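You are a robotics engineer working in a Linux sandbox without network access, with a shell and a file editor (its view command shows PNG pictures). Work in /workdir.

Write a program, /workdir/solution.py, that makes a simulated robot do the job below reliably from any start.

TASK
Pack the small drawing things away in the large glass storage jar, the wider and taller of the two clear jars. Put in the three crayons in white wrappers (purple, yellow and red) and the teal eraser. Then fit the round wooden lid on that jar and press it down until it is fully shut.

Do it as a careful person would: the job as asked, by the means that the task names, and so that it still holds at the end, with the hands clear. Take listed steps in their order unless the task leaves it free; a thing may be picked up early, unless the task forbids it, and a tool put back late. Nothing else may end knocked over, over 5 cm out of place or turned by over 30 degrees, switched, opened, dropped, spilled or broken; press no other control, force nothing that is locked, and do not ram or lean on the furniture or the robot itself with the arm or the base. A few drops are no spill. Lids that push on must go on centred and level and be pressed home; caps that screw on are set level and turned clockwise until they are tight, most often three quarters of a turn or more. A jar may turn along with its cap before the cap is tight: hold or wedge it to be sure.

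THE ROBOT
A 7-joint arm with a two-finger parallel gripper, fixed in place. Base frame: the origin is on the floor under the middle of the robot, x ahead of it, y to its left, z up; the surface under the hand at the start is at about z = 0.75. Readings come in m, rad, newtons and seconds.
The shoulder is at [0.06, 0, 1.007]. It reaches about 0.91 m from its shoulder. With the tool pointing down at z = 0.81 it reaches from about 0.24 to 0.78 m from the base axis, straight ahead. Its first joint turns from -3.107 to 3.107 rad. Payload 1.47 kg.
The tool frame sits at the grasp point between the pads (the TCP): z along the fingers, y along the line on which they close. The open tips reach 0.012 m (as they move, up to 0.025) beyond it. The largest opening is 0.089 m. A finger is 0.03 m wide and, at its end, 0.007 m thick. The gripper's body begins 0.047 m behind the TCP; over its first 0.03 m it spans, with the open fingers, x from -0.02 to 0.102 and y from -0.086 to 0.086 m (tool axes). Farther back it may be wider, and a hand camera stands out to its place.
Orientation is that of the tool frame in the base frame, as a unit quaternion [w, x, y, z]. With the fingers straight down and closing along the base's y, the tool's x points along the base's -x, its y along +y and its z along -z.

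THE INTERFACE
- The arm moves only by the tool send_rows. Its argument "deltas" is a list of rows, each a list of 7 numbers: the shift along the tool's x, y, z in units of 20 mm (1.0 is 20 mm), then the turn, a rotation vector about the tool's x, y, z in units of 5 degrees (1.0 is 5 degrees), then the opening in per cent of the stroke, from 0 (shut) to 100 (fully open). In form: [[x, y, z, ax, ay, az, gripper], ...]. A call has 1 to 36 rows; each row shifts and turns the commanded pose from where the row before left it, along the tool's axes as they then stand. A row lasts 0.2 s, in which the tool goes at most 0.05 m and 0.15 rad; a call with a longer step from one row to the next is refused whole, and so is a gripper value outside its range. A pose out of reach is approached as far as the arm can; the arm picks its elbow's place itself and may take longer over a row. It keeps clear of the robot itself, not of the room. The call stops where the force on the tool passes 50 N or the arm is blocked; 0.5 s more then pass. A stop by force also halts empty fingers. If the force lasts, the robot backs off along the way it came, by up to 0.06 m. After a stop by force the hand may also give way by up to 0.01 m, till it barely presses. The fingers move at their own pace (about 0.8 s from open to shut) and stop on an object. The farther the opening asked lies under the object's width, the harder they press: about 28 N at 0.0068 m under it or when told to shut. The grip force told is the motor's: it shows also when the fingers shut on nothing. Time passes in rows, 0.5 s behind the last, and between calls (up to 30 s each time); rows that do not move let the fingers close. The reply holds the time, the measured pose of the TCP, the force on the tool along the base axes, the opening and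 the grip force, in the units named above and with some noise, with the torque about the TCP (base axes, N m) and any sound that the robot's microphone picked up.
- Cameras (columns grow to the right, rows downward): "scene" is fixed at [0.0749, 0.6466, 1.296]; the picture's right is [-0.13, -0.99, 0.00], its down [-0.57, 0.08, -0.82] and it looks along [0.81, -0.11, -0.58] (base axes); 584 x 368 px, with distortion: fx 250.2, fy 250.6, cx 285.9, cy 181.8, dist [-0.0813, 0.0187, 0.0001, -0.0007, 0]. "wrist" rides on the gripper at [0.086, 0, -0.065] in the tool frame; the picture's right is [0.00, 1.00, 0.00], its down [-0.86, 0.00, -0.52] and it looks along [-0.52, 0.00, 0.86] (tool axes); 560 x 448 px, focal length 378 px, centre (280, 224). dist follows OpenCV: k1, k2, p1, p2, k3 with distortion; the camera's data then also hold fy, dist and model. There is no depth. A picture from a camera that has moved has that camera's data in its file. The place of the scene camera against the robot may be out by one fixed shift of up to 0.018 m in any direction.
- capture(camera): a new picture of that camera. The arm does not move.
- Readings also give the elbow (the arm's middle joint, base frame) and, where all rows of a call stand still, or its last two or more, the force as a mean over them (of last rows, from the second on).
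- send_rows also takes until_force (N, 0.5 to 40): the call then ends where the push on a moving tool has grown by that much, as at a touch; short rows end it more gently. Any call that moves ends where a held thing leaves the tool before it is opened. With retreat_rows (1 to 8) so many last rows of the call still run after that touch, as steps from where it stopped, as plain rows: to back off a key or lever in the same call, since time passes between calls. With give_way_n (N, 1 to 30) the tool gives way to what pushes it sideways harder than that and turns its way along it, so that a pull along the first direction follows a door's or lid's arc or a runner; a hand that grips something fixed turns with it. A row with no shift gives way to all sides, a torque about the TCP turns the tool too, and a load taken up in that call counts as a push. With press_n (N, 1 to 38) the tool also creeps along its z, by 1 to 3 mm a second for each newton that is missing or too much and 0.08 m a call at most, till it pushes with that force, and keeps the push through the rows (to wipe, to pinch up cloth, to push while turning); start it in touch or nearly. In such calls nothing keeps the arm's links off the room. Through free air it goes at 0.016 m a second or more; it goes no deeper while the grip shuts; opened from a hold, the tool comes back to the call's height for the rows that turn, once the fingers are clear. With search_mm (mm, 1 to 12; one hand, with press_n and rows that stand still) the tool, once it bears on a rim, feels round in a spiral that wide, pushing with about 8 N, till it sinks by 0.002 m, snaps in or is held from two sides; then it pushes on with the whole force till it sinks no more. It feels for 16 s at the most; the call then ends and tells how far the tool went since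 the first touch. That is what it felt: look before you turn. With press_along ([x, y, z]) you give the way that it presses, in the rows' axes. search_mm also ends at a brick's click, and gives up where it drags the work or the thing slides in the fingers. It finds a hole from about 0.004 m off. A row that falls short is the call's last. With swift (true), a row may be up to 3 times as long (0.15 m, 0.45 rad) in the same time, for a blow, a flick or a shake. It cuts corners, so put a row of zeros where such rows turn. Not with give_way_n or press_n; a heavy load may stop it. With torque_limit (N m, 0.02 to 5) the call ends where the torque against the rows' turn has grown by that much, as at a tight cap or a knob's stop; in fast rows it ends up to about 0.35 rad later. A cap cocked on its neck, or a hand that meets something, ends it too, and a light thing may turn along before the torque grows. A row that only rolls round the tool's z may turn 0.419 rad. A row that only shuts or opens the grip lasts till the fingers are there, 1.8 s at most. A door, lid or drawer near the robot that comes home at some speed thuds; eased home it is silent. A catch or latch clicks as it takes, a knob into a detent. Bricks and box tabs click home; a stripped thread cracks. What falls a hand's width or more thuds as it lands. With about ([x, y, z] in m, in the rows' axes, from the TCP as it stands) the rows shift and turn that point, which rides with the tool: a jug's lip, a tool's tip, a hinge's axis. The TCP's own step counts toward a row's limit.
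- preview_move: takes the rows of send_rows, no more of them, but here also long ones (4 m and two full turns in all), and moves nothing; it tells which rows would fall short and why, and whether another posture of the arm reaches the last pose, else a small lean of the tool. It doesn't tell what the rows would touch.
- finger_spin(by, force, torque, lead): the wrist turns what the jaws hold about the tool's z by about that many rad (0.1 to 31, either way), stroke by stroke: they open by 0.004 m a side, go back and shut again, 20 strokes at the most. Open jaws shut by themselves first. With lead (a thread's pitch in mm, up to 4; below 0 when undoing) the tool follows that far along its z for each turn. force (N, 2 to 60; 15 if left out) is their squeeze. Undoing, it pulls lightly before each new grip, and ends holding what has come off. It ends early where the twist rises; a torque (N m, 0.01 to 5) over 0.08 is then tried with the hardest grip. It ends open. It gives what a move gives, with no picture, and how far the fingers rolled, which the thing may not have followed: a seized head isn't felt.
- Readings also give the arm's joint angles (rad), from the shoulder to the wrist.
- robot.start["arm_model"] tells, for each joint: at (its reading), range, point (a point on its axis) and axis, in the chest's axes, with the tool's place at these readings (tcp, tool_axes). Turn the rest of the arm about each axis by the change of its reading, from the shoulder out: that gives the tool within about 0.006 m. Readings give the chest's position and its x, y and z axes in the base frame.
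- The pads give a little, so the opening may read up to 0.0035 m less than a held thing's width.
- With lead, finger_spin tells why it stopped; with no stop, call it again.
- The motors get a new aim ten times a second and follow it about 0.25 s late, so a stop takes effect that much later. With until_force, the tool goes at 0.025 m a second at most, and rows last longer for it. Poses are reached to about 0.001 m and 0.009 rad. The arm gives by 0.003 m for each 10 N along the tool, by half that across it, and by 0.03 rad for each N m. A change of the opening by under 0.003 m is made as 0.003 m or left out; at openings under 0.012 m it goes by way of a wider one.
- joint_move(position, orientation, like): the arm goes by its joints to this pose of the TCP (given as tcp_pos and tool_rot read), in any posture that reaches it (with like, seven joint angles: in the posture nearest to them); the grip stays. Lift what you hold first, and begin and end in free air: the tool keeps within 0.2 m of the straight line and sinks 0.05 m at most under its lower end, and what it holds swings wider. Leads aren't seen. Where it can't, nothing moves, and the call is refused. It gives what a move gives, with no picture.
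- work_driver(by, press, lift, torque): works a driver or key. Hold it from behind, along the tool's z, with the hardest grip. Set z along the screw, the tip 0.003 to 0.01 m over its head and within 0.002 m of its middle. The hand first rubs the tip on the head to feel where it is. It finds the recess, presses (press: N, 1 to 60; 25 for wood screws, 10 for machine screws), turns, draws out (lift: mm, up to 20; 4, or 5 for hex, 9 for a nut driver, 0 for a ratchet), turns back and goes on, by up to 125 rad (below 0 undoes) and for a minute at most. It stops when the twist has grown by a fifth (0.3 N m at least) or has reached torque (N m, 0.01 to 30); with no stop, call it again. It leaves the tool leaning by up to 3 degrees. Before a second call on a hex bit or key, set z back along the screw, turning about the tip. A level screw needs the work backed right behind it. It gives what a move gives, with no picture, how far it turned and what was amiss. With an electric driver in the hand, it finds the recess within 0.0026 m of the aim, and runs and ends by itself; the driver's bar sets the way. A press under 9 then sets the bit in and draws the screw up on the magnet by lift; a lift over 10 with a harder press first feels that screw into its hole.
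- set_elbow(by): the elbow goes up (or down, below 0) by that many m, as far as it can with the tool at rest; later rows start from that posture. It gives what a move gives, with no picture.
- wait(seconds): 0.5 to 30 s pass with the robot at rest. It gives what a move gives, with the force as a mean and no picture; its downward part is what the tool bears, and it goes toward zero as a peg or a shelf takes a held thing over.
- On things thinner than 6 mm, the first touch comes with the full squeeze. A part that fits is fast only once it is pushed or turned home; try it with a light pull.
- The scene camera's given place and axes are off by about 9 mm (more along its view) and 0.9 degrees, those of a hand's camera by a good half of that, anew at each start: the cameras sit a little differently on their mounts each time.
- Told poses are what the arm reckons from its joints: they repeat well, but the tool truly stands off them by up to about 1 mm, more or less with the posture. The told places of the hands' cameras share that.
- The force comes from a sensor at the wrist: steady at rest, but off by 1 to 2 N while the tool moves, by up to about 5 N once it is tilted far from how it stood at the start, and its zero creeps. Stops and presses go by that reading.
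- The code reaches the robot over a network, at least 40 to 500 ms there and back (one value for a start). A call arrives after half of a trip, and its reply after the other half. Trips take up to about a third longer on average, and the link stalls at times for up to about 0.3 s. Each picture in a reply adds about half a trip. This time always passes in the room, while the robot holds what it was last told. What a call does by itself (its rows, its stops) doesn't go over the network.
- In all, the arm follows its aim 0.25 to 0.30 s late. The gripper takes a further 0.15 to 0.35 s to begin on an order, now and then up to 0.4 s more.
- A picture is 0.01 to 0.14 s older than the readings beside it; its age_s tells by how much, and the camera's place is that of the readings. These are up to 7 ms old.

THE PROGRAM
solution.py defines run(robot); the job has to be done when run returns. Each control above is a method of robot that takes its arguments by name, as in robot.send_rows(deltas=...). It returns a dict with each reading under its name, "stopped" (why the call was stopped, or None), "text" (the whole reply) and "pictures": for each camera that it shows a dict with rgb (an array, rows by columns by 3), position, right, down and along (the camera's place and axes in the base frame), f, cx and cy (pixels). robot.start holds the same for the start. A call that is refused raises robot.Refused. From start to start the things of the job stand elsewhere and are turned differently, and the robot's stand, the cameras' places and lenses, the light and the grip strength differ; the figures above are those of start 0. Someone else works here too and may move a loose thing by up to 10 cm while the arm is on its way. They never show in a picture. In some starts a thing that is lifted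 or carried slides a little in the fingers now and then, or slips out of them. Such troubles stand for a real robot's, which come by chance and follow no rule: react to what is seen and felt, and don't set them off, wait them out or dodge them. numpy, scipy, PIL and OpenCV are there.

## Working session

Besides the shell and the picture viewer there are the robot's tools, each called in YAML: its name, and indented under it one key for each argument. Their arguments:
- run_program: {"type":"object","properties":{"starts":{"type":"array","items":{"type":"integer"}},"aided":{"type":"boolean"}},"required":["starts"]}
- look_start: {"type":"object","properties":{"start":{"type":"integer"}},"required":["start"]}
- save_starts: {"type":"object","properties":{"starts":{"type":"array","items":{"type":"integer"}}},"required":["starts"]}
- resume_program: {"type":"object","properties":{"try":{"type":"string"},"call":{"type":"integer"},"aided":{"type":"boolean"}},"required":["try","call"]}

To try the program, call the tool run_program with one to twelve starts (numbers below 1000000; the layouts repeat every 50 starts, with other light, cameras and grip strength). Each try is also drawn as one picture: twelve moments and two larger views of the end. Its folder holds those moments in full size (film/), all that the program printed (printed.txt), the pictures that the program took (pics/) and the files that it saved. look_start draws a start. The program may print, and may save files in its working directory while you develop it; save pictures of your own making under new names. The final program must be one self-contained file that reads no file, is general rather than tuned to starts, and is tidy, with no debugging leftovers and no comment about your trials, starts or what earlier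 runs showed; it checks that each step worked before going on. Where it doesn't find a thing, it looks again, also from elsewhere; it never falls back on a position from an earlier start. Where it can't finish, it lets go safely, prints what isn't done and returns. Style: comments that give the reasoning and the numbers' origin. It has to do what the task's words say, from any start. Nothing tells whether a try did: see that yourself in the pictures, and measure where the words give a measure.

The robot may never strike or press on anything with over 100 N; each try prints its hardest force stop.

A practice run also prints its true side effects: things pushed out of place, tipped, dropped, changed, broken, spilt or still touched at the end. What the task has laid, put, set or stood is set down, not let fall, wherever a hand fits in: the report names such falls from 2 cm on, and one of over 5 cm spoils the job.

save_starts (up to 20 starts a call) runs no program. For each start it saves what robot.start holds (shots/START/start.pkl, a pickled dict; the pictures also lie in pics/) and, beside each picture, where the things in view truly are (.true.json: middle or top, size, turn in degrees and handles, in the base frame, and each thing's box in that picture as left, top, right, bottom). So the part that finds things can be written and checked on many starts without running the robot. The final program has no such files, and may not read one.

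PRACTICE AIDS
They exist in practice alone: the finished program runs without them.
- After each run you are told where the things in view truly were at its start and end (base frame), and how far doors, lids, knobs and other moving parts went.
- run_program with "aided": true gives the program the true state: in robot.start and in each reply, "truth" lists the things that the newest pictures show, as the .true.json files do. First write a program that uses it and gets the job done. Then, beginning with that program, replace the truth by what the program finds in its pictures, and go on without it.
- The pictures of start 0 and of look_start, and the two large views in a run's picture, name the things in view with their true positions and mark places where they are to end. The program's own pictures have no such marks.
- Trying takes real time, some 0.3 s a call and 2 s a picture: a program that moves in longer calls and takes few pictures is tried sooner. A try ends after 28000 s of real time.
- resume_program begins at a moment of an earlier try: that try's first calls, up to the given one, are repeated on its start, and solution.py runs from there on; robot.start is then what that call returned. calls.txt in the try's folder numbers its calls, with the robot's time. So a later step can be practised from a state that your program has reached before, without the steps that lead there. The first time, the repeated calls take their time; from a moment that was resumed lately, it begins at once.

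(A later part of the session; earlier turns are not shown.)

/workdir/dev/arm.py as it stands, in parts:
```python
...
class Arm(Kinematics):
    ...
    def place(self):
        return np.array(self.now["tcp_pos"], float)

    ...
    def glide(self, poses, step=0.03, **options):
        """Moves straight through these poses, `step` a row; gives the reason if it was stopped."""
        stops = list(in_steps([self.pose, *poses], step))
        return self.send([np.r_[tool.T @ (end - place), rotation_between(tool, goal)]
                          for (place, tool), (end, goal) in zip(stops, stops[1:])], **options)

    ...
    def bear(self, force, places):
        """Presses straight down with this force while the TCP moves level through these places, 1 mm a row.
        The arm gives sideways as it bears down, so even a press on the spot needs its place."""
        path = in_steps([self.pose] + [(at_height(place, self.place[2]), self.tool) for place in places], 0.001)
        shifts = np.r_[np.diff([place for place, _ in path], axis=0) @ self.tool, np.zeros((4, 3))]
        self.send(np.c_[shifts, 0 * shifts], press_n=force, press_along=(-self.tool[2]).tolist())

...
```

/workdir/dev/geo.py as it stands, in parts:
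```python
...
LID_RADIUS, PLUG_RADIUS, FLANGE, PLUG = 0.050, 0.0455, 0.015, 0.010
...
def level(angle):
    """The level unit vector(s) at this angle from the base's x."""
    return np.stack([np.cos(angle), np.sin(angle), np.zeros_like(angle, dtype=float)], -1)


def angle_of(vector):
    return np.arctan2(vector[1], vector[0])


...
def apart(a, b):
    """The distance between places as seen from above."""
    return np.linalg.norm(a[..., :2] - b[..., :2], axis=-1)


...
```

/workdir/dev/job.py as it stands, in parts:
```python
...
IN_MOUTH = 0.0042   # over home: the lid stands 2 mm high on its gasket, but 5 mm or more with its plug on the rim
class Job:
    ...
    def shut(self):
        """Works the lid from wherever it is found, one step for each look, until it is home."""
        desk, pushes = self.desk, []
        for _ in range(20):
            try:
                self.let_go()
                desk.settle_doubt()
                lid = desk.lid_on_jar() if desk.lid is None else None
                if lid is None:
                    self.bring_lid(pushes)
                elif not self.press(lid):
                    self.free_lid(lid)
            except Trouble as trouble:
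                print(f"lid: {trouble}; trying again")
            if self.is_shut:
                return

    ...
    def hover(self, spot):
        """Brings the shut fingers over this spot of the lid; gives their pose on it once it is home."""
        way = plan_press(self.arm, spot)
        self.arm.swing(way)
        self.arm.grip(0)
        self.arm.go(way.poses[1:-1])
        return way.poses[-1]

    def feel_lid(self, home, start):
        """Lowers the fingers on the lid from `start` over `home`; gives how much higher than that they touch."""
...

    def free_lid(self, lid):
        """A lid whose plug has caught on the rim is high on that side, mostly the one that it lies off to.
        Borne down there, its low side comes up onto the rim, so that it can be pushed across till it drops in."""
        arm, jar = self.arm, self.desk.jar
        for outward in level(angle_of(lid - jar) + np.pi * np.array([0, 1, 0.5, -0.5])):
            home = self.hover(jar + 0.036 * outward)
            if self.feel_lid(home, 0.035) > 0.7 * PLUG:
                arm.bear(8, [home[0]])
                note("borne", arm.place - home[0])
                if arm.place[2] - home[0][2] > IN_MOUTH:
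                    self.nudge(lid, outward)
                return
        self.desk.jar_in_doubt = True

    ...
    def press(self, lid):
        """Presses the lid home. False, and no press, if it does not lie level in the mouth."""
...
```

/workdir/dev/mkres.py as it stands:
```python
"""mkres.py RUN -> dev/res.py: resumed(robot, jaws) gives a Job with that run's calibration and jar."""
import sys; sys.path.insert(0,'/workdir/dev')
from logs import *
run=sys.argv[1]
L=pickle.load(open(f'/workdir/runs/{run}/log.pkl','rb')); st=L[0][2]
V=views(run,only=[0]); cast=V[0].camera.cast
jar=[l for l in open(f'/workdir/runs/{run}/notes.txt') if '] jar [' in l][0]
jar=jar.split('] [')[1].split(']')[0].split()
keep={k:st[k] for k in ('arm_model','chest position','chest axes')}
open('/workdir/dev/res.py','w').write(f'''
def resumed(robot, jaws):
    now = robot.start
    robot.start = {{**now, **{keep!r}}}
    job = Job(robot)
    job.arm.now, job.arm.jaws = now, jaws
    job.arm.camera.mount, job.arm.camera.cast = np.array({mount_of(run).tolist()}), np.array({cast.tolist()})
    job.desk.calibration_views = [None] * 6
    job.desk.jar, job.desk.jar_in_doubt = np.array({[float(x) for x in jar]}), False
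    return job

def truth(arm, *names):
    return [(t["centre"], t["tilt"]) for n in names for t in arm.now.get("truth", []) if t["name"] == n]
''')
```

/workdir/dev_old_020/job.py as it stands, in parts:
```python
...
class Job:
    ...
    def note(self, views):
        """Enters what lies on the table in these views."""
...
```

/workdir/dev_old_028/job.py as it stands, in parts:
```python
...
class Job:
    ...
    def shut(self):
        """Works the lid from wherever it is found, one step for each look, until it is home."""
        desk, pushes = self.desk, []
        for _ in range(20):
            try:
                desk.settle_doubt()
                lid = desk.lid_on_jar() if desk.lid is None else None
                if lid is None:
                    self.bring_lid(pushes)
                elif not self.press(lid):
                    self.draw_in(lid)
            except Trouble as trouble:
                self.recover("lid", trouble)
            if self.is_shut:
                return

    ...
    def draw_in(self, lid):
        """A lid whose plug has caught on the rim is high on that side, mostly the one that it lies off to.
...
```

```bash
cd /workdir; cat dev/arm.py; cat dev/x8.py; cat dev/x9.py; cat dev/res.py; cat dev/build.sh; cat dev/devwrap.py
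```

```text
# ---------------------------------------------------------------- moving

class Arm(Kinematics):
    def __init__(self, robot):
        super().__init__(robot.start)
        self.robot, self.now = robot, robot.start       # now: the newest readings
        self.jaws = STROKE                              # the opening asked for
        self.snapped = False                            # whether a snap has been heard
        self.camera = Camera()

    @property
    def place(self):
        return np.array(self.now["tcp_pos"], float)

    @property
    def tool(self):
        return Rotation.from_quat(np.roll(self.now["tool_rot"], -1)).as_matrix()

    @property
    def pose(self):
        return self.place, self.tool

    @property
    def joints(self):
        return np.array(self.now["joint angles"], float)

    @property
    def opening(self):
        return self.now["opening"]

    @property
    def loaded(self):
        """Whether something keeps the jaws from shutting. The grip force would show on nothing, too."""
        return self.jaws == 0 and self.opening > 0.003

    def holds(self, *widths):
        """Whether the jaws hold something of one of these widths. The pads give by up to 3.5 mm."""
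        return self.loaded and any(-0.0036 < self.opening - width < 0.0025 for width in widths)

    def send(self, rows, **options):
        """Sends rows of (shift, turn) in m and rad; gives the reason if the call was stopped."""
        units = [0.02] * 3 + [np.radians(5)] * 3
        for first in range(0, len(rows), 36):
            deltas = [(row / units).tolist() + [100 * self.jaws / STROKE] for row in np.array(rows[first:first + 36])]
            try:
                self.now = self.robot.send_rows(deltas=deltas, **options)
            except self.robot.Refused as refusal:
                raise Trouble(f"a move was refused ({refusal})") from refusal
            self.snapped |= "snap" in self.now["text"]
            if self.now["stopped"]:
                break
        return self.now["stopped"]

    def pause(self, rows, **options):
        return self.send(np.zeros((rows, 6)), **options)

    def glide(self, poses, step=0.03, **options):
        """Moves straight through these poses, `step` a row; gives the reason if it was stopped."""
        stops = list(in_steps([self.pose, *poses], step))
        return self.send([np.r_[tool.T @ (end - place), rotation_between(tool, goal)]
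                          for (place, tool), (end, goal) in zip(stops, stops[1:])], **options)

    def shift(self, *shifts, step=0.03, **options):
        """As glide, through places that are given from where the tool is."""
        return self.glide([(self.place + shift, self.tool) for shift in shifts], step, **options)

    def go(self, poses, step=0.03, within=0.002):
        """Glides through free air and makes sure of the last pose, as rows add up small errors on a long way."""
        place, tool = poses[-1]
        for _ in range(3):
            stopped = self.glide(poses, step)
            off, askew = np.linalg.norm(self.place - place), np.linalg.norm(rotation_between(self.tool, tool))
            if stopped or off > 0.03 or (off < within and askew < 0.012):
                break
            poses = poses[-1:]
        if off > within + 0.002 or askew > 0.03:
            raise Trouble(f"the arm did not get there ({stopped})")

    def bear(self, force, places):
        """Presses straight down with this force while the TCP moves level through these places, 1 mm a row.
        The arm gives sideways as it bears down, so even a press on the spot needs its place."""
        path = in_steps([self.pose] + [(at_height(place, self.place[2]), self.tool) for place in places], 0.001)
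        shifts = np.r_[np.diff([place for place, _ in path], axis=0) @ self.tool, np.zeros((4, 3))]
        self.send(np.c_[shifts, 0 * shifts], press_n=force, press_along=(-self.tool[2]).tolist())

    def rise(self):
        """Lifts the hand clear: back from under the lid if it is level, then up till all of it is at travel height."""
        z = TRAVEL - 0.025 - (hand_points(STROKE) @ self.tool[2]).min()
        if self.place[2] < z - 0.03 and self.tool[2, 2] > -0.5:
            self.shift(-0.04 * level(angle_of(self.tool[:, 2])), step=0.01)
        for _ in range(3):
            if self.place[2] > z - 0.03:
                return
            # Upright for as much of 0.1 m as it can, which takes the fingers out of the jar. Far out
            # the rest has to slant toward the base, close in away from it.
            outward, up = level(self.bearing(self.place)), z - self.place[2]
            self.shift(self.first_in_reach([min(up, lift) * UP for lift in (0.1, 0.07, 0.04, 0.02, 0)]),
                       self.first_in_reach([up * UP - pull * outward for pull in (0, 0.04, 0.08, -0.05, 0.13, 0.2)]))
        if self.place[2] < z - 0.05:
            raise Trouble("the hand does not come clear")

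    def first_in_reach(self, shifts):
        """The first of these shifts that the arm can make, or else the last."""
        possible = (shift for shift in shifts if self.solve((self.place + shift, self.tool), self.joints) is not None)
        return next(possible, shifts[-1])

    def swing(self, way):
        """Goes by the joints, above everything, to the first pose of a Way."""
        self.rise()
        self.joint_move(*way.poses[0], way.joints)

    def joint_move(self, place, tool, joints, halvings=3):
        """A swing that is refused, as one that sags by 0.05 m is, is made in halves, by a middle that is not low."""
        orientation = np.roll(Rotation.from_matrix(tool).as_quat(), 1)
        try:
            self.now = self.robot.joint_move(position=place.tolist(), orientation=orientation.tolist(),
                                             like=joints.tolist())
        except self.robot.Refused as refusal:
            note("refused", halvings, self.joints, joints)
            posture = (self.joints + joints) / 2
            middle, axes = self.forward(posture)[:2]
            middle[2] = max(middle[2], min(self.place[2], place[2]))
            posture = self.solve((middle, axes), posture)
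            if posture is None or not halvings:
                raise Trouble(f"a swing was refused ({refusal})") from refusal
            self.joint_move(middle, axes, posture, halvings - 1)
            self.joint_move(place, tool, joints, halvings - 1)
        if np.linalg.norm(self.place - place) > 0.01:
            raise Trouble(f"a swing fell short ({self.now['stopped']})")

    def grip(self, opening):
        """Sets the jaws and waits for them: they begin up to 0.75 s late."""
        if opening != self.jaws:
            self.jaws = opening
            self.pause(3)

    def look(self):
        self.pause(1)       # a picture is up to 0.14 s older than its camera's told place
        return View(self.robot.capture(camera="wrist")["pictures"]["wrist"], self.opening, self.camera)
LONG, SIDE = 0.008, 0.0

def run(robot):
    job = resumed(robot, 0.05)
    arm, desk = job.arm, job.desk
    job.outside = []
    job.let_go()
    desk.sight_lid()
    pinch = plan_pinch(arm, desk.lid, desk.edge, desk.jar)[0]
    job.pinch(pinch)
    middle, side = pinch.middle, pinch.side
    way, heading = plan_hinge(arm, arm.pose, arm.joints, middle, side, desk.jar)
    arm.go(way.poses[1:-1], 0.02)
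    middle = lid_in_jaws(arm.look(), arm.pose, side)
    place, tool = hinge_poses(desk.jar + LONG * level(heading) + SIDE * level(heading + np.pi / 2), middle, heading, side)[-1]
    arm.go([(place + 0.015 * UP, tool)], 0.01, within=0.0007)
    arm.glide([(place - 0.009 * UP, tool)], 0.002, until_force=2)
    note("hinge", arm.place - place)
    arm.jaws = LID_HEIGHT + 0.005
    arm.shift(0.002 * side * tool[:, 1])
    arm.pause(3)
    arm.shift(-0.036 * level(heading), step=0.002)
    job.let_go()
    note(truth(arm, "lid", "glass storage jar"))
    job.shut()
    job.let_go()
    note(job.is_shut)
def run(robot):
    job = resumed(robot, 0)
    arm, desk = job.arm, job.desk
    job.outside = []
    job.let_go()
    T = lambda: truth(arm, "lid", "glass storage jar")
    for force, r0, path in EXPERIMENTS:
        lid = desk.lid_on_jar()
        outward = level(angle_of(lid - desk.jar))
        across = np.cross(UP, outward)
        home = job.hover(desk.jar + r0 * outward)
        h = job.feel_lid(home, 0.035)
        note("EXP", force, r0, T())
        if h < IN_MOUTH: break
        arm.glide([(home[0], home[1])], 0.001, until_force=4)
        for a, b in path:
            arm.bear(force, [home[0] + a / 1000 * outward + b / 1000 * across])
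            note("draw", a, b, arm.place - home[0], arm.now["wrist_force"], T())
            if arm.place[2] - home[0][2] < IN_MOUTH:
                break
        job.let_go()
EXPERIMENTS = [(12, 0.044, [(0, 0), (-3, 0), (-6, 0), (-9, 0)]),
               (12, 0.040, [(0, 0), (-1, 4), (-2, -4), (-3, 4), (-4, -4), (-5, 4), (-6, -4)]),
               (12, 0.040, [(0, 0), (3, 0), (6, 0), (9, 0), (6, 0), (3, 0), (0, 0), (-3, 0), (-6, 0)])]

def resumed(robot, jaws):
    now = robot.start
    robot.start = {**now, **{'arm_model': {'at': [1.63677, -0.18082, 0.00332, 1.58319, 0.00035, 1.7394, -1.50046], 'range': [[-3.05433, 3.05433], [-2.02458, 2.05949], [-3.05433, 3.05433], [-0.05236, 3.15905], [-3.05433, 3.05433], [-1.65806, 3.10669], [-3.05433, 3.05433]], 'point': [[0.06, 0.0, 0.0], [0.06, 0.0, 0.0], [0.0635, -0.0526, 0.2882], [0.0599, -0.0011, 0.2977], [0.0373, 0.3228, 0.4315], [0.0373, 0.3228, 0.4315], [0.0321, 0.3986, 0.3345]], 'axis': [[0.0, 0.0, 1.0], [-0.9978, -0.066, 0.0], [0.0119, -0.1795, 0.9837], [-0.9976, -0.0692, -0.0006], [-0.0683, 0.9835, 0.1677], [-0.9976, -0.0693, -0.0002], [0.0002, -0.0001, -1.0]], 'slides': [False, False, False, False, False, False, False], 'tcp': [0.0321, 0.3986, 0.1847], 'tool_axes': [[-1.0, 0.001, -0.0002], [0.001, 1.0, -0.0001], [0.0002, -0.0001, -1.0]]}, 'chest position': [-0.0001, -0.0001, 1.007], 'chest axes': [[1.0, 0.0, 0.0], [0.0, 1.0, 0.0], [0.0, 0.0, 1.0]]}}
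    job = Job(robot)
    job.arm.now, job.arm.jaws = now, jaws
    job.arm.camera.mount, job.arm.camera.cast = np.array([0.0006, -0.0005, -0.0142, -0.0034, 0.003, -0.0014]), np.array([0.017745494842529297, -0.20117974281311035])
    job.desk.calibration_views = [None] * 6
    job.desk.jar, job.desk.jar_in_doubt = np.array([0.5755, 0.3857, 0.75]), False
    return job

def truth(arm, *names):
    return [(t["centre"], t["tilt"]) for n in names for t in arm.now.get("truth", []) if t["name"] == n]
#!/bin/sh
cd /workdir/dev
python3 - "$@" <<'PY'
import sys
parts=[open(f+'.py').read().strip('\n') for f in ('geo','view','jar','items','lid','kin','plan','arm','desk','job')]
s='\n\n\n'.join(parts)+'\n'
for f in sys.argv[1:]: s+='\n\n'+open(f+'.py').read()
s+=open('devwrap.py').read()
open('../solution.py','w').write(s); compile(s,'s','exec')
PY


# ---------------------------------------------------------------- development logger
import pickle, traceback
_LOG, _NOTES = [], []
np.set_printoptions(suppress=True, precision=4, linewidth=200)


def note(*a):
    _NOTES.append("[%d] " % len(_LOG) + " ".join("%.3f" % x if isinstance(x, float) and abs(x) > 0.1 else "%.4f" % x if isinstance(x, float) else str(x) for x in a))


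class _Spy:
    def __init__(self, robot):
        self._r, self.start, self.Refused = robot, robot.start, robot.Refused
        _LOG.append(("start", {}, robot.start))

    def __getattr__(self, name):
        def call(**kw):
            r = getattr(self._r, name)(**kw)
            _LOG.append((name, kw, r))
            if r.get("stopped"):
                note("   stopped:", r["stopped"][:90])
            if "heard" in r["text"]:
                note("   ", r["text"][r["text"].index("heard"):][:60])
            return r
        return call


_run, _print = run, print


def print(*a):
    note("PRINT", *a)
    _print(*a)


def run(robot):
    try:
        _run(_Spy(robot))
    except Exception:
        note(traceback.format_exc())
        raise
    finally:
        pickle.dump(_LOG, open("log.pkl", "wb"))
        open("notes.txt", "w").write("\n".join(_NOTES) + "\n")
```

```bash
cd /workdir; sed -n '/def hover/,$p' dev_old_028/job.py; ls runs | tail -8; cat runs/034*/notes.txt
```

```text
    def hover(self, spot):
        """Brings the shut fingers over this spot of the lid; gives their pose on it once it is home."""
        way = plan_press(self.arm, spot)
        self.arm.swing(way)
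        self.arm.grip(0)
        self.arm.go(way.poses[1:-1])
        return way.poses[-1]

    def feel_lid(self, home, start):
        """Lowers the fingers on the lid from `start` over `home`; gives how much higher than that they touch."""
        place, tool = home
        self.arm.go([(place + start * UP, tool)], 0.01, within=0.001)
        # At 2 mm a second the arm's lag adds only 2 N to the touch, too little to seat a lid that is off centre.
        if not any(self.arm.glide([(place + height * UP, tool)], step, until_force=2)
                   for height, step in ((0.005, 0.001), (-0.005, 0.0004))):
            raise Trouble("the fingers do not find it on the jar")
        note("feel", self.arm.place - place, self.arm.now["wrist_force"])
        return self.arm.place[2] - place[2]

    def draw_in(self, lid):
        """A lid whose plug has caught on the rim is high on that side, mostly the one that it lies off to.
        Borne down there it lies level, and can be drawn toward the middle until the plug drops in."""
        arm, jar = self.arm, self.desk.jar
        for outward in level(angle_of(lid - jar) + np.pi * np.array([0, 1, 0.5, -0.5])):
            home = self.hover(jar + 0.036 * outward)
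            if self.feel_lid(home, 0.035) > 0.7 * PLUG:
                for far in np.arange(0.003, apart(lid, jar) + 0.015, 0.003):
                    arm.bear(5, [home[0] - far * outward])
                    note("draw", far, arm.place - home[0], arm.now["wrist_force"])
                    if arm.place[2] - home[0][2] < IN_MOUTH:
                        break
                return
        self.desk.jar_in_doubt = True

    def press(self, lid):
        """Presses the lid home. False, and no press, if it does not lie level in the mouth."""
        arm, jar = self.arm, self.desk.jar
        if apart(lid, jar) > 0.005:     # the plug has 3 mm of play
            return False
        home = self.hover(lid)
        self.desk.check_lid(lid)
        if self.feel_lid(home, 0.018) > IN_MOUTH:
            return False

        # It only snaps in when it is centred. The pads hold on it better than it does on the glass,
        # so a light touch draws it there.
        centred = arm.place + jar - at_table(lid)
        for _ in range(3):
            if apart(arm.place, centred) > 0.0005 and not arm.snapped:
                arm.bear(4, [centred])
        # No harder than it takes, but one step more after the snap, so that it is all the way home.
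        for force in (12, 20, 28, 38):
            was_home = arm.snapped
            arm.bear(force, [centred])
            note("press", force, arm.place - home[0], arm.place - centred, arm.now["wrist_force"], arm.snapped)
            if was_home:
                break
        if not arm.snapped:     # the jar may stand a little off its measured place
            arm.bear(20, [*(centred + 0.0025 * level(np.arange(0, 7.0))), centred])
        arm.shift(0.012 * UP, step=0.01)
        if self.feel_lid(home, 0.012) > 0.002 or not arm.snapped:
            self.desk.jar_in_doubt = True
            raise Trouble("it does not snap home")
        self.is_shut = True
        return True


def run(robot):
    job = Job(robot)
    for step in (job.do, job.let_go):
        try:
            step()
        except Trouble as trouble:
            print(f"stopped: {trouble}")
    undone = [f"the {item.name} is not in the jar" for item in job.outside] + ["the jar is not shut"] * (not job.is_shut)
    print("not done: " + "; ".join(undone) if undone else "done: all four things are in the jar, and it is shut")
029_start27
029_start28
029_start4
030_start10
031_start24
032_start24
033_start24
034_start24
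[5] lid on jar [-0.0019  0.0027  0.181 ] 0.972
[5] plan plan_press 0.0800
[10]    stopped: stopped in row 24: the force on the tool changed by as much as was asked; the commanded po
[10] feel [-0.0002 -0.0001  0.012 ] [0.2, 0.0, -0.1]
[10] EXP 12 0.0440 [([0.573, 0.388, 0.923], 8), ([0.575, 0.386, 0.832], 0)]
[11]    stopped: stopped in row 6: the force on the tool changed by as much as was asked; the commanded pos
[12] draw 0 0 [-0.0007  0.002   0.0097] [-2.1, 1.6, 11.3] [([0.574, 0.388, 0.925], 2), ([0.575, 0.386, 0.832], 0)]
[13]     heard: snap
stops so far: 1, the hardest at 50 N
[13] draw -3 0 [ 0.0024 -0.0044 -0.0005] [-1.9, -2.1, 10.4] [([0.575, 0.386, 0.917], 0), ([0.575, 0.386, 0.832], 0)]
[18] lid on jar [0.0002 0.001  0.181 ] 0.833
[18] plan plan_press 0.596
[24]    stopped: stopped in row 17: the force on the tool changed by as much as was asked; the commanded po
[24] feel [ 0.0003 -0.0004 -0.0007] [0.3, 0.0, 0.2]
[24] EXP 12 0.0400 [([0.575, 0.385, 0.917], 0), ([0.575, 0.386, 0.832], 0)]
```

```bash
cd /workdir; cat dev/desk.py; cat dev/plan.py
```

```text
# ---------------------------------------------------------------- keeping track of the things

# Stations for overviews, 0.49 m over the table: the camera's bearing (degrees) and distance from the base,
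# the bearing of its aim, and a twist (rad) that lays the picture's length along the table. The first set
# covers what the arm can reach; the second has the same from other sides, past the jar and the fingers.
SURVEY = [(73, 0.62, 63, 0.3), (42, 0.56, 42, 0.0), (9, 0.62, 21, -0.3)]
SECOND_SURVEY = [(25, 0.50, 5, 0.0), (30, 0.70, 35, 0.0), (60, 0.70, 55, 0.0), (68, 0.50, 85, 0.0)]

# The share of the jar's outline that has to fit before a step goes on. A place with no jar scores up to
# about 0.7; less fits from close by, where the hand and its load hide and shade the glass.
JAR_MATCH = {"over": 0.72, "inside": 0.5, "beside": 0.4}


class Desk:
    """Where the things are, and the looking that keeps this up to date: someone else may move them."""

    def __init__(self, arm):
        self.arm = arm
        self.jar = None             # the middle of its foot
        self.lid = None             # the middle of its flange's upper face, while it lies on the table
        self.edge = None
        self.lying = {}             # the newest Sighting of each item that is on the table
        self.jar_in_doubt = True
        self.failed_match = {}
        self.needed_match = dict(JAR_MATCH)
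        self.calibration_views = []

    def look_from(self, place, target, heading):
        """The view from this place, or None if the arm cannot put the camera there."""
        pose = camera_pose(place, target, heading)
        joints = self.arm.solve(pose)
        if joints is None or joints[3] < 0.75:
            return None
        self.arm.rise()
        if not self.arm.loaded:
            self.arm.grip(STROKE)       # open fingers hide least
        self.arm.swing(Way([pose], joints))
        return self.arm.look()

    def look_at(self, target, offset, heading):
        """The view of `target` from `offset` away, or from as little nearer to the base as it takes."""
        for pull in (0.0, 0.05, 0.1, 0.15, 0.2, 0.3):
            view = self.look_from(target + offset - pull * level(self.arm.bearing(target)), target, heading)
            if view:
                return view
        raise Trouble("the camera cannot be brought there")

    def overviews(self, stations):
        views = [self.look_from(distance * level(np.radians(bearing)) + (TABLE + 0.49) * UP,
                                0.64 * level(np.radians(aim)) + TABLE * UP, np.radians(aim) + np.pi + twist)
                 for bearing, distance, aim, twist in stations]
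        return [view for view in views if view]

    def calibrate(self, views):
        """Six views from well apart fix the camera's mount; more add nothing."""
        if len(self.calibration_views) < 6:
            self.calibration_views += views
            calibrate(self.arm.camera, self.calibration_views)

    def survey(self):
        views, start = self.overviews(SURVEY), self.arm.robot.start
        self.calibrate([View(start["pictures"]["wrist"], start["opening"], self.arm.camera), *views])
        self.locate_jar(views)
        self.enter(views, ITEMS)

    def best_sighting(self, views, item):
        """The surest Sighting of an item on the table in these views, or None."""
        found = [seen for seen in (find_item(view, item) for view in views)
                 if seen.sure > SURE and not through_jar(seen.view, self.jar, at_height(seen.lie, TABLE))]
        note("enter", item.colour, [(round(f.sure, 2), f.lie) for f in found])
        return max(found, key=lambda seen: seen.sure, default=None)

    def enter(self, views, items):
        """Notes where these views have the items and the lid on the table."""
        for item in items:
            seen = self.best_sighting(views, item)
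            if seen and (item not in self.lying or seen.sure > self.lying[item].sure):
                self.lying[item] = seen
        top, sure = lid_on_table(views)
        note("enter lid", top, sure)
        if sure > 0.4:
            self.lid = top

    def posts(self):
        return [jar_post(self.jar)] + ([] if self.lid is None else [(*self.lid[:2], LID_RADIUS, LID_HEIGHT)])

    def others(self, item):
        return [seen for other, seen in self.lying.items() if other != item]

    # ---- the jar

    def locate_jar(self, views=()):
        """Finds the jar where it stood or else in overviews, and measures it with three close views round it."""
        rough = self.jar
        for stations in ([], SURVEY, SECOND_SURVEY + SURVEY)[rough is None:]:
            if stations:
                views = views or self.overviews(stations)
                table = disc(TABLE * UP, REACH - JAR_RADIUS, 0.004)
                rough = search_jar(views, table[np.any([view.sees(table) for view in views], 0)])[0]
            close = [self.look_at(rough + 0.07 * UP, 0.32 * UP - 0.16 * level(heading), heading)
                     for heading in self.arm.bearing(rough) + np.pi + np.array([-2.1, 0, 2.1])]
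            self.calibrate(close)
            jar = search_jar([*close, *views], disc(rough, 0.008, 0.002))[0]
            match, shown = jar_match(close, jar)
            note("jar", rough, jar, match, shown)
            # The open jar scores 0.5 or more here, other places up to 0.3. Less will do at its very place.
            unmoved = self.jar is not None and apart(jar, self.jar) < 0.003
            if match > (0.3 if unmoved else 0.4) and shown > 4:
                # If it never moved, a check that failed only had a poor view, and need do no better next time.
                self.needed_match = {**self.needed_match, **self.failed_match} if unmoved else dict(JAR_MATCH)
                self.jar, self.jar_in_doubt, self.failed_match = jar, False, {}
                return
            views = ()
        raise Trouble("the large jar is not to be seen")

    def settle_doubt(self):
        if self.jar_in_doubt:
            self.locate_jar()

    def jar_shows(self, view, stage):
        """Whether a view from this stage of a step bears out the jar's place. If not, that is in doubt."""
        match, shown = jar_match([view], self.jar)
        note("jar match", stage, match, shown)
        if match < self.needed_match[stage]:
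            self.jar_in_doubt, self.failed_match = True, {stage: match - 0.08}
        return not self.jar_in_doubt

    def watch_jar(self, view):
        """For views that may have the jar by the way: Trouble if it shows somewhere else than it should."""
        jar, match, shown = search_jar([view], disc(self.jar, 0.11, 0.004))
        note("jar watch", jar - self.jar, match, shown)
        if match > 0.75 and shown > 1.8 and apart(jar, self.jar) > 0.008:
            self.jar_in_doubt = True
            raise Trouble("the jar has been moved")

    # ---- the small things

    def seek_item(self, item):
        """Whether the item is on the table. Short of a clear sighting, the second survey is made too."""
        for stations in (SURVEY, SECOND_SURVEY):
            if item not in self.lying or (stations is SECOND_SURVEY and self.lying[item].sure < 0.7):
                self.enter(self.overviews(stations), [item])
        return item in self.lying

    def sight_item(self, item):
        """Looks at the item and its neighbours from where the hand is, and gives its newest Sighting."""
        view, before = self.arm.look(), self.lying[item]
        self.watch_jar(view)
        for other in set(self.lying) - {item}:
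            self.lying[other] = self.best_sighting([view], other) or self.lying[other]
        seen = find_item(view, item)
        note("sight", item.colour, seen.lie, seen.sure, seen.item.width)
        # A weaker fit will do at the very place where the item is expected.
        if seen.sure > 0.4 and (apart(seen.lie, before.lie) < 0.015 or seen.sure > SURE) \
                and apart(seen.lie, self.jar) > JAR_RADIUS:
            # The grip is the same from either end, so the yaw is kept within a quarter turn of the last.
            yaw = before.lie[2] + wrap(2 * (seen.lie[2] - before.lie[2])) / 2
            self.lying[item] = seen._replace(lie=np.r_[seen.lie[:2], yaw])
        elif view.sees(body(before.item, before.lie)).mean() > 0.7:
            del self.lying[item]
            raise Trouble("it is no longer where it lay")
        return self.lying[item]

    # ---- the lid

    def sight_lid(self):
        """Measures the lid on the table, and the edge near it, from above. Gives the view."""
        for ahead in (0.05, 0.05, 0.12):
            for stations in (SURVEY, SECOND_SURVEY):
                if self.lid is None:
                    self.enter(self.overviews(stations), [])
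            if self.lid is None:
                self.jar_in_doubt = True        # it may have been moved with the lid on
                break
            # The camera stands over the table, so that the table's side does not show.
            before, bearing = self.lid, self.arm.bearing(self.lid)
            view = self.look_at(before - ahead * level(bearing), 0.38 * UP + (ahead + 0.02) * level(bearing),
                                bearing + np.pi)
            self.watch_jar(view)
            top, sure = lid_on_table([view])
            self.lid = top if sure > 0.4 else None
            self.edge = find_edge(view, before, bearing) or self.edge
            note("sight lid", top, sure, self.edge and (self.edge.inset(before if top is None else top), np.degrees(angle_of(self.edge.inward))))
            if self.lid is not None and self.edge and apart(top, before) < 0.04:
                return view
        raise Trouble("it is not to be seen on the table")

    def lid_on_jar(self):
        """The middle of the lid's top if it lies on the jar, where its gasket holds it 2 mm high; else None."""
        bearing = self.arm.bearing(self.jar)
        view = self.look_at(at_height(self.jar, RIM), 0.27 * UP, bearing + np.pi)
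        top, sure = find_lid(view, RIM + FLANGE + 0.002)
        note("lid on jar", None if top is None else top - self.jar, sure)
        return top if sure > 0.3 and apart(top, self.jar) < JAR_RADIUS else None

    def check_lid(self, top):
        """With the hand close over the lid: Trouble unless its face is there."""
        view, face = self.arm.look(), disc(top, 0.8 * LID_RADIUS, 0.005)
        face = face[view.sees(face)]
        note("lid face", len(face), view.at(view.wood(), face).mean() if len(face) else None)
        if len(face) and view.at(view.wood(), face).mean() < 0.85:
            raise Trouble("it is no longer where it lay")
# ---------------------------------------------------------------- planning
# Obstacles are "posts": upright cylinders (x, y, radius, height over the table). Each plan weighs many
# ways of doing a step. Costs are scaled so that 1 is a mild drawback, such as passing the jar at 15 mm.

Way = collections.namedtuple("Way", "poses joints")     # joints: the posture at the first pose
TRAVEL = TABLE + 0.32       # swings may sink by 0.05 m, and the tallest things on the desk are 0.25 m high
ARM_RADIUS = 0.065
OWN_BASE = [(0.06, 0, 0.16, -0.005), (0.06, 0, 0.075, 0.32)]    # the stand's top and the arm's first links


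@functools.lru_cache(None)
def hand_points(opening):
    """Points on the hand in the tool frame. The fingers thicken from 7 mm at their tips toward their links."""
    tip, half, wide = tip_reach(opening), opening / 2, (-FINGER, FINGER)
    side = np.concatenate([block(wide, (half, half + 0.007), (tip - 0.014, tip), 0.008),
                           block(wide, (half, half + 0.013), (tip - 0.042, tip - 0.014), 0.012),
                           block(wide, (half, half + 0.022), (tip - 0.053, tip - 0.053), 0.012),
                           block(wide, (half, half + 0.032), (tip - 0.063, tip - 0.063), 0.012),
                           block((-0.018, 0.018), (0.03, 0.053 + 0.4 * opening), (-0.10, -0.042), 0.015)])
    body = [block((-0.024, 0.024), (-0.052, 0.052), (-0.08, -0.047), 0.02),
            block((-0.037, 0.037), (-0.052, 0.052), (-0.19, -0.08), 0.02),
            block((-0.06, -0.037), (-0.035, 0.035), (-0.125, -0.08), 0.02)]
    camera = [block((0.078, 0.113), (-0.022, 0.022), (-0.103, -0.05), 0.02),
              block((0.037, 0.09), (-0.022, 0.022), (-0.125, -0.09), 0.02)]
    return np.concatenate([side, side * [1, -1, 1], *body, *camera])


def placed(points, pose):
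    """Points of the tool frame in the base frame."""
    return pose[0] + points @ pose[1].T


def clearance(points, posts):
    """The least distance between the points and the posts; under 0 if they meet."""
    posts = np.reshape(posts, (-1, 4))
    beside = apart(points[:, None], posts) - posts[:, 2]
    above = points[:, 2:] - TABLE - posts[:, 3]
    gaps = np.hypot(np.maximum(beside, 0), np.maximum(above, 0)) + np.minimum(np.maximum(beside, above), 0)
    return gaps.min(initial=np.inf)


def jar_post(jar):
    return (*jar[:2], JAR_RADIUS, JAR_HEIGHT)


def table_post(edge):
    """The table, as a post so wide that its side is straight."""
    return (*(edge.point + 1000 * edge.inward)[:2], 1000, 0)


def outreach(points, work, arm):
    """How far low parts of the hand stand out behind the work, toward the crowded back of the desk."""
    low = points[points[:, 2] < TABLE + 0.21]
    return np.max((low - work) @ level(arm.bearing(work)) - 0.06, initial=0)


def route(arm, poses, load, posts, joints=None):
    """The Way through these poses and its cost. None if the arm cannot follow it or if it or the `load`
    (points of the tool frame) pass a post nearer than 4 mm, which is what the measures may be out by."""
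    room = min(clearance(placed(load, pose), posts) for pose in in_steps(poses, 0.02, 0.15))
    postures = arm.follow(in_steps(poses, 0.04, 0.2), joints) if room > 0.004 else None
    if postures is None:
        return None
    room = min(room, *(clearance(arm.forearm(posture), posts) - ARM_RADIUS for posture in postures))
    if room < 0.004:
        return None
    # The arm is least exact, and swings its elbow most, near the ends of these joints' useful ranges.
    elbow, wrist = postures[:, 3], np.abs(postures[:, 5])
    strains = [4 * (elbow.max() - 2.55), 4 * (0.85 - elbow.min()), 3 * (0.35 - wrist.min()),
               np.abs(postures[:, 2]).max() - 0.4, np.abs(postures[:, 6]).max() - 2.6, 80 * (0.025 - room)]
    return Way(poses, postures[0]), np.maximum(strains, 0).sum()


def reach_down(arm, poses, load, posts):
    """As route, from travel height on. Far out, the arm only gets that high nearer to its base."""
    place, tool = poses[0]
    for pull in (0.0, 0.04, 0.08, 0.13):
        high = at_height(place, max(TRAVEL, place[2])) - pull * level(arm.bearing(place)), tool
        joints = arm.solve(high)
        found = joints is not None and joints[3] > 0.8 and route(arm, [high, *poses], load, posts, joints)
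        if found:
            return found[0], found[1] + 2 * pull
< truncated lines 285-290 >
... matter. Gives the best plan, its choice and its cost."""
    best, least = None, np.inf
    for cost, choice in sorted(options, key=lambda option: option[0])[:most]:
        if cost >= least:
            break
        found = attempt(choice)
        if found and cost + found[1] < least:
            best, least = (found[0], choice), cost + found[1]
    if best is None:
        raise Trouble("the hand finds no way there")
    note("plan", attempt.__qualname__.split(".")[0], least)
    return *best, least


# ---- the small things

# flip: from which end; skew: of the jaws from square; offset: of the grip from the middle, in lengths;
# gap: between the item and each open finger
Style = collections.namedtuple("Style", "flip skew pitch roll offset gap")
OFFSETS = {0.25: 0, 0.1: 0.6, 0.4: 1.8, -0.1: 2.2, -0.3: 3}     # with their costs: under 0 the item has farther to fall
Grasp = collections.namedtuple("Grasp", "poses opening held")   # poses: near and down; held: points of the item


def grasp_at(seen, style):
    """The grasp in which the fingers' lowest corners close on the item 1 mm over the table."""
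    item, lie = seen.item, seen.lie
    tool = tool_down(lie[2] + style.flip + style.skew, style.pitch, style.roll)
    opening = item.width / np.cos(style.skew) + 2 * FINGER * abs(np.tan(style.skew)) + 2 * style.gap
    grip = at_height(lie, TABLE) + style.offset * item.length * level(lie[2] + style.flip)
    corner = tool @ [-FINGER, 0, tip_reach(item.width)]
    place = at_height(grip - corner, TABLE + 0.001 - (hand_points(item.width) @ tool[2]).min())
    squared = grip + (body(item, lie) - grip) @ turn(style.skew * UP).T     # the jaws turn it so as they close
    return Grasp([(place + 0.07 * UP, tool), (place, tool)], round(opening, 3), (squared - place) @ tool)


def plan_grasp(arm, seen, posts, others, tried):
    """The Way to an item, the Style and the cost. A grip near one end, with the hand leaning some 0.7 rad
    away from the other, makes the item hang steeply once the hand leans the other way over the jar."""
    options, around = [], Surroundings(seen, others)
    for style in itertools.starmap(Style, itertools.product(
            (0, np.pi), (0, -0.3, 0.3), (-0.72, -0.6, -0.45, -0.3, -0.15), (0, -0.15, 0.15), OFFSETS,
            (0.008, 0.004))):
        grasp = grasp_at(seen, style)
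        hand, shut, held = (placed(points, grasp.poses[-1])
                            for points in (hand_points(grasp.opening), hand_points(seen.item.width), grasp.held))
        room = clearance(hand, posts)
        if room < 0.004 or (style.offset < 0 and style.pitch > -0.7):       # the latter would not fit in the mouth
            continue
        swept = [points[points[:, 2] < TABLE + 0.018] for points in (hand, shut)]       # the mat's humps are that high
        if style.skew:
            swept += list(np.linspace(body(seen.item, seen.lie), held, 4)[1:])
        options.append((2.5 * abs(style.skew) + 8 * abs(style.roll) + 5 * abs(style.pitch + 0.68)
                        + OFFSETS[style.offset] + 150 * (0.008 - style.gap)
                        + 120 * max(0, 0.025 - room) + 400 * max(0, 0.003 - clearance(held, posts))
                        + around.cost(np.concatenate(swept)) + 15 * outreach(hand, grasp.poses[-1][0], arm)
                        + sum(1 + (old == style) for old in tried if old.flip == style.flip), style))

    def attempt(style):
        grasp = grasp_at(seen, style)
        return reach_down(arm, grasp.poses, hand_points(grasp.opening), posts)

    return cheapest(options, attempt, 400)


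def plan_drop(arm, held, opening, jar):
    """The Way that lowers a held item into the jar as far as the hand fits, opened to `opening`."""
    bearing, hand = arm.bearing(jar), hand_points(opening)
    inside = np.r_[held, hand[hand[:, 2] > -0.015]]
    options = []
    for swing, pitch, lean in itertools.product(np.radians(np.arange(-120, 121, 30)), (0.6, 0.45, 0.3, 0.15, 0),
                                                (0, 0.12, 0.25, 0.4)):     # leaning outward reaches farther
        heading = bearing + np.pi + swing
        tool = turn(-lean * level(bearing + np.pi / 2)) @ tool_down(heading, pitch)
        # What goes in is centred in the mouth; what is over the glass, or 8 mm from it, stays 7 mm above the rim.
        extent = inside @ tool.T @ turn(heading * UP)
        centred = -turn(heading * UP) @ at_height(extent.min(0) + extent.max(0), 0) / 2, tool
        gap = JAR_RADIUS - JAR_WALL - np.linalg.norm(placed(inside, centred)[:, :2], axis=1).max()
        points = placed(hand, centred)
        z = RIM + 0.007 - points[np.linalg.norm(points[:, :2], axis=1) > JAR_RADIUS - JAR_WALL - 0.008, 2].min()
        place, lowest = at_height(jar + centred[0], z), z + (held @ tool[2]).min()
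        if gap > 0.003:
            options.append((200 * max(0, 0.016 - gap) + 20 * (lowest - TABLE) + 0.3 * abs(swing) + lean,
                            [(place + (RIM + 0.025 - lowest) * UP, tool), (place, tool)]))

    def attempt(poses):
        found = reach_down(arm, poses[:1], np.r_[hand, held], [jar_post(jar)])
        return found and arm.solve(poses[1], found[0].joints) is not None and (
            Way(found[0].poses + poses[1:], found[0].joints), found[1])

    return cheapest(options, attempt)[0]


# ---- the lid

PINCH_OPENING = 0.05        # 12 mm clear of either face
EDGE_INSET = 0.020          # the lid's middle ends this far inside the edge: steady, and 25 mm of plug stand over
HINGE_DIP = np.radians(18)  # lifts the lid's near side by 30 mm, so that the lower finger stays over the rim
# middle: of the lid, in the tool frame; side: the sign of the tool's y on which the flange is
Pinch = collections.namedtuple("Pinch", "way lift middle side")
# Two parted fingers cradle the lid, so that it cannot stray from a push. Flipped, the camera goes ahead,
# over the lid. Narrower and rolled away from the jar, the hand is no wider than the lid on that side.
Push = collections.namedtuple("Push", "start end flip opening roll")
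CRADLES = [(flip, opening, roll) for opening, roll in ((0.05, 0), (0.03, 0.35), (0.03, -0.35)) for flip in (0, np.pi)]


def lid_points(middle):
    """Points round the edges of a lid that is held by its faces, in the tool frame."""
    ring = LID_RADIUS * level(np.radians(np.arange(0, 360, 15.0)))[:, [0, 2, 1]]
    return np.concatenate([middle + ring + [0, y, 0] for y in (-LID_HEIGHT / 2, LID_HEIGHT / 2)])


def push_poses(push):
    """The poses of a push: above, 8 mm behind the lid, and at the end. The tips are low on the flange."""
    ahead = unit(at_height(push.end - push.start, 0))
    tool = tool_down(angle_of(ahead) + push.flip, roll=push.roll)
    behind = FINGER + np.sqrt(LID_RADIUS ** 2 - (push.opening / 2) ** 2)
    first, last = (at_height(lid, TABLE + PLUG) - (behind + gap) * ahead - tip_reach(push.opening) * tool[:, 2]
                   for lid, gap in ((push.start, 0.008), (push.end, 0)))
    return [(first + 0.05 * UP, tool), (first, tool), (last, tool)]


def pinch_options(arm, lid, edge, jar):
    """Yields each (Pinch, cost) that takes the overhanging lid by its faces and lifts it."""
    posts, table = [jar_post(jar), *OWN_BASE], [table_post(edge)]
    side = np.sign(wrap(angle_of(edge.inward) - arm.bearing(lid)))
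    flange = side if lid[2] > TABLE + FLANGE + PLUG / 2 else -side
    # Turning the fingers away from the robot moves the wrist out from its base, and the camera off the table.
    for yaw in np.radians([10, 20, 0, 30]):
        heading = angle_of(edge.inward) + side * yaw
        ahead, tool = level(heading), tool_level(heading, side)
        # The lower finger's nearer corner stays 4 mm off the table. With under 12 mm of the plug the lid would sag.
        short = max(0.030, (edge.inset(lid) + 0.004 + FINGER * np.sin(yaw)) / np.cos(yaw))
        if short > PLUG_RADIUS - 0.012:
            continue
        middle = np.array([0, 0, short + tip_reach(LID_HEIGHT)])
        grip = at_height(lid, TABLE + LID_HEIGHT / 2) - tool @ middle
        back = grip - 0.045 * ahead
        poses = [(at_height(back, TRAVEL + 0.06), tool), (back, tool), (grip, tool)]
        come = route(arm, poses[:2], hand_points(PINCH_OPENING), posts + table)
        joints = None if come is None else arm.follow(in_steps(poses, 0.04), come[0].joints)
        if joints is None or clearance(placed(hand_points(LID_HEIGHT), poses[-1]), table) < 0.002:
            continue
        # The lid goes in over the table as soon as the lower finger is clear of the top.
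        for inward in (0.045, 0.02, 0.0):
            lift = [(grip + up * UP + on * ahead, tool) for up, on in ((0, 0), (0.024, 0), (0.026, inward), (0.25, inward))]
            leave = route(arm, lift, np.r_[hand_points(LID_HEIGHT), lid_points(middle)], posts, joints[-1])
            if leave:
                cost = come[1] + leave[1] + 150 * (short - 0.030) + 10 * (0.045 - inward) + abs(yaw - 0.17)
                yield Pinch(Way(poses, come[0].joints), lift, middle, flange), cost
                break


def plan_pinch(arm, lid, edge, jar):
    """The best (Pinch, cost) for the lid where it lies, or None."""
    return min(pinch_options(arm, lid, edge, jar), key=lambda option: option[1], default=None)


def push_between(arm, start, end, jar, tried):
    """The best way to slide the lid over the table from `start` to `end`, as ((Way, Push), cost), or None."""
    if apart(np.linspace(start, end, 20), jar).min() < min(JAR_RADIUS + LID_RADIUS + 0.01, apart(start, jar) - 0.001):
        return None
    best = None
    for push in (Push(start, end, *cradle) for cradle in CRADLES):
        poses, hand = push_poses(push), hand_points(push.opening)
        cost = 4 * abs(push.roll) + 15 * outreach(placed(hand, poses[1]), start, arm) + 2 * sum(
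            apart(start, old.start) < 0.02 and unit(end - start) @ unit(old.end - old.start) > 0.9 for old in tried)
        if (best is None or cost < best[1]) and clearance(placed(hand, poses[1]), [jar_post(jar)]) > 0.004:
            found = reach_down(arm, poses, hand, [jar_post(jar)])
            if found and (best is None or cost + found[1] < best[1]):
                best = (found[0], push), cost + found[1]
    return best


def plan_push(arm, lid, edge, jar, view, tried):
    """The Way and the Push that take the lid to a spot of the edge where it can be pinched.
    Where no one push does so well, they are the first of two."""
    along, clutter = np.cross(UP, edge.inward), view.clutter()
    nearest = lid + (EDGE_INSET - edge.inset(lid)) * edge.inward
    spots = [nearest + shift * along for shift in np.linspace(-0.36, 0.36, 25)]
    stops = [lid] + [lid + far * level(angle) for far in (0.05, 0.11, 0.2)
                     for angle in angle_of(along) + np.radians(np.arange(0, 360, 20))]

    @functools.lru_cache(None)
    def first_push(stop):
        return push_between(arm, lid, stops[stop], jar, tried) if stop else (None, 0)

    @functools.lru_cache(None)
    def pinch_cost(spot):
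        found = plan_pinch(arm, spots[spot], edge, jar)
        return 1.5 * found[1] if found else np.inf

    def attempt(choice):
        stop, spot = choice
        first = first_push(stop)
        last = first and pinch_cost(spot) < np.inf and push_between(arm, stops[stop], spots[spot], jar, tried)
        if not last:
            return None
        track = np.r_[np.linspace(lid, stops[stop], 8), np.linspace(stops[stop], spots[spot], 8)]
        ground = np.concatenate([disc(at, LID_RADIUS, 0.02) for at in track])
        ground = ground[(apart(ground, lid) > LID_RADIUS + 0.015) & (edge.inset(ground) > 0.01)]
        rough = view.at(clutter, at_table(ground)).mean() if len(ground) else 0
        return first[0] or last[0], first[1] + last[1] + pinch_cost(spot) + 10 * rough

    # The last push runs at most 60 degrees off square to the edge, and a stop on the way is well on the table.
    options = [(2.5 * (stop > 0) + 6 * (apart(lid, via) + apart(via, end)), (stop, spot))
               for stop, via in enumerate(stops) for spot, end in enumerate(spots)
               if (stop == 0 or edge.inset(via) > LID_RADIUS) and edge.inset(via) - EDGE_INSET > 0.5 * apart(via, end)]
    return cheapest(options, attempt, len(options))[0]


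def hinge_poses(jar, middle, heading, side):
    """Poses that set the far edge of the held lid's flange on the jar's rim: near, and touching.
    When the lid swings down about that edge, its plug goes into the mouth. Set short, the edge would slip in;
    set long by up to 4 mm, the plug still enters and draws it back. So the aim is 1.5 mm long."""
    tool = tool_level(heading, side, HINGE_DIP)
    hinge = middle + [0, side * (PLUG - LID_HEIGHT / 2), LID_RADIUS]
    place = at_height(jar, RIM) + (LID_RADIUS + 0.0015) * level(heading) - tool @ hinge
    return [(place + 0.04 * UP, tool), (place, tool)]


def plan_hinge(arm, pose, joints, middle, side, jar):
    """The Way from `pose` that carries the lid to the jar, flange up, and the heading there."""
    load = np.r_[hand_points(LID_HEIGHT), lid_points(middle)]
    place, tool = pose
    # A lid that lay flange down is rolled over on the way, 0.06 m higher so that the camera swings clear.
    rolls = [[]] if side * tool[2, 1] > 0 else [
        [(place + 0.06 * UP, tool @ turn(way * roll * UP)) for roll in (0, np.pi / 2, np.pi)] for way in (-1, 1)]

    def attempt(choice):
        heading, roll = choice
        near, touch = hinge_poses(jar, middle, heading, side)
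        found = route(arm, [pose, *roll, (near[0] + 0.025 * UP, near[1])], load, [jar_post(jar), *OWN_BASE], joints)
        away = touch[0] - 0.05 * level(heading)
        rest = found and route(arm, [*found[0].poses, touch, (away, touch[1]), (away + 0.15 * UP, touch[1])],
                               load, OWN_BASE, joints)
        return rest and (Way(found[0].poses + [near, touch], joints),
                         max(found[1], rest[1]) + 15 * outreach(placed(load, touch), jar, arm))

    # Across the line from the base by about 55 degrees, the arm is at ease for near and far jars alike.
    options = [(abs(abs(swing) - np.radians(55)), (arm.bearing(jar) + swing, roll))
               for swing in np.radians(np.arange(-100, 101, 10.0)) for roll in rolls]
    way, (heading, _), _ = cheapest(options, attempt)
    return way, heading


def plan_press(arm, spot):
    """The Way that sets the shut fingers on this spot of the lid's top, at its height when it is home.
    For a far jar the hand has to lean, and then bears with the fingers' corner."""
    def attempt(lean):
        tool = tool_down(arm.bearing(spot) + np.pi, -lean)
        place = at_height(spot, RIM + FLANGE) - tool @ [-FINGER if lean else 0, 0, tip_reach(0)]
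        return reach_down(arm, [(place + 0.045 * UP, tool), (place, tool)], hand_points(0), [])

    return cheapest([(4 * lean, lean) for lean in (0, 0.08, 0.16, 0.3)], attempt)[0]
```

```bash
cd /workdir; python3 - <<'PY'
import re
s=open('dev/job.py').read()
a=s.index('    def free_lid(self, lid):'); b=s.index('    def press(self, lid):')
s=s[:a]+'''    def draw_in(self, lid):
        """A lid whose plug has caught on the rim is high on that side, mostly the one that it lies off to.
        Borne down over the rim there it lies level, and can be drawn toward the middle until the plug drops in."""
        arm, jar = self.arm, self.desk.jar
        for outward in level(angle_of(lid - jar) + np.pi * np.array([0, 1, 0.5, -0.5])):
            home = self.hover(jar + 0.044 * outward)
            if self.feel_lid(home, 0.035) > 0.7 * PLUG:
                arm.glide([home], 0.001, until_force=4)     # a press would gather speed while the lid swings down
                for far in np.arange(0, apart(lid, jar) + 0.012, 0.003):
                    if arm.place[2] - home[0][2] > IN_MOUTH:
                        arm.bear(12, [home[0] - far * outward])
                        note("draw", far, arm.place - home[0], arm.now["wrist_force"], [(t["centre"], t["tilt"]) for t in arm.now.get("truth", []) if t["name"] in ("lid", "glass storage jar")])
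                return
        self.desk.jar_in_doubt = True

'''+s[b:]
s=s.replace("self.free_lid(lid)","self.draw_in(lid)")
open('dev/job.py','w').write(s)
PY
cat dev/geo.py; python3 dev/mkres.py 029_start24; dev/build.sh res x8
```

```text
"""Packs three crayons and an eraser into the large glass jar, fits its wooden lid and presses it shut.

Everything is found with the wrist camera, whose mount is first calibrated on the table's paint stains.
The small things are taken by one end with a leaning hand, so that they hang down when the hand is
turned over the jar, and are let go as deep inside as the hand fits.
The lid (0.100 m across) is wider than the jaws open (0.089 m). So it is slid part way over the table's
edge, taken by its faces, laid on the jar far side first, and pressed home with shut fingers.

Lengths are in m, angles in rad and forces in N, in the base frame, unless said otherwise.
A pose is a pair (place of the TCP, matrix whose columns are the tool's axes).
"""
import collections
import contextlib
import functools
import itertools

import cv2
import numpy as np
from scipy.optimize import least_squares, minimize
from scipy.spatial.transform import Rotation

# From the robot's description.
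TABLE = 0.75
STROKE = 0.089
FINGER = 0.015      # half a finger's width
REACH = 0.92
CAMERA_PLACE = np.array([0.086, 0.0, -0.065])
CAMERA_AXES = np.array([[0.0, 1.0, 0.0], [-0.8552, 0.0, -0.5182], [-0.5182, 0.0, 0.8552]]).T

# The things' sizes. The lid is a wooden flange as wide as the jar, on a plug with a grey gasket.
JAR_RADIUS, JAR_HEIGHT, JAR_WALL = 0.050, 0.164, 0.003
LID_RADIUS, PLUG_RADIUS, FLANGE, PLUG = 0.050, 0.0455, 0.015, 0.010
LID_HEIGHT = FLANGE + PLUG
RIM = TABLE + JAR_HEIGHT
Item = collections.namedtuple("Item", "colour name length width height")
ITEMS = [Item("purple", "purple crayon", 0.092, 0.008, 0.008), Item("yellow", "yellow crayon", 0.092, 0.008, 0.008),
         Item("red", "red crayon", 0.092, 0.008, 0.008), Item("teal", "teal eraser", 0.062, 0.022, 0.012)]

# The things' colours as log(red / green) and log(blue / green), less the same of the table top.
# Such ratios do not change with the light's strength or the camera's colour cast.
COLOURS = {"purple": (0.21, 0.41), "red": (0.69, 0.0), "yellow": (0.15, -0.51), "teal": (-0.58, 0.06),
           "wood": (0.20, -0.38)}
WHITE = np.array([0.04, 0.0])

UP = np.array([0.0, 0.0, 1.0])


class Trouble(Exception):
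    """A step went wrong in a way that a fresh attempt may mend."""


def unit(vector):
    return np.asarray(vector, float) / np.linalg.norm(vector)


def turn(rotation_vector):
    return Rotation.from_rotvec(np.asarray(rotation_vector, float)).as_matrix()


def level(angle):
    """The level unit vector(s) at this angle from the base's x."""
    return np.stack([np.cos(angle), np.sin(angle), np.zeros_like(angle, dtype=float)], -1)


def angle_of(vector):
    return np.arctan2(vector[1], vector[0])


def wrap(angle):
    return (angle + np.pi) % (2 * np.pi) - np.pi


def at_height(place, z):
    return np.r_[place[:2], z]


def apart(a, b):
    """The distance between places as seen from above."""
    return np.linalg.norm(a[..., :2] - b[..., :2], axis=-1)


def block(x, y, z, spacing):
    """Points on the faces of a box with these (low, high) bounds."""
    axes = [np.linspace(a, b, 2 + int(abs(b - a) / spacing)) for a, b in (x, y, z)]
    grid = np.stack(np.meshgrid(*axes, indexing="ij"), -1)
    skin = np.ones(grid.shape[:3], bool)
    skin[1:-1, 1:-1, 1:-1] = False
    return grid[skin]


def tip_reach(opening):
    """How far the finger tips stand out beyond the TCP: 0.012 m open, 0.025 m shut, on an arc."""
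    return 0.025 - 0.013 * (opening / STROKE) ** 2
```

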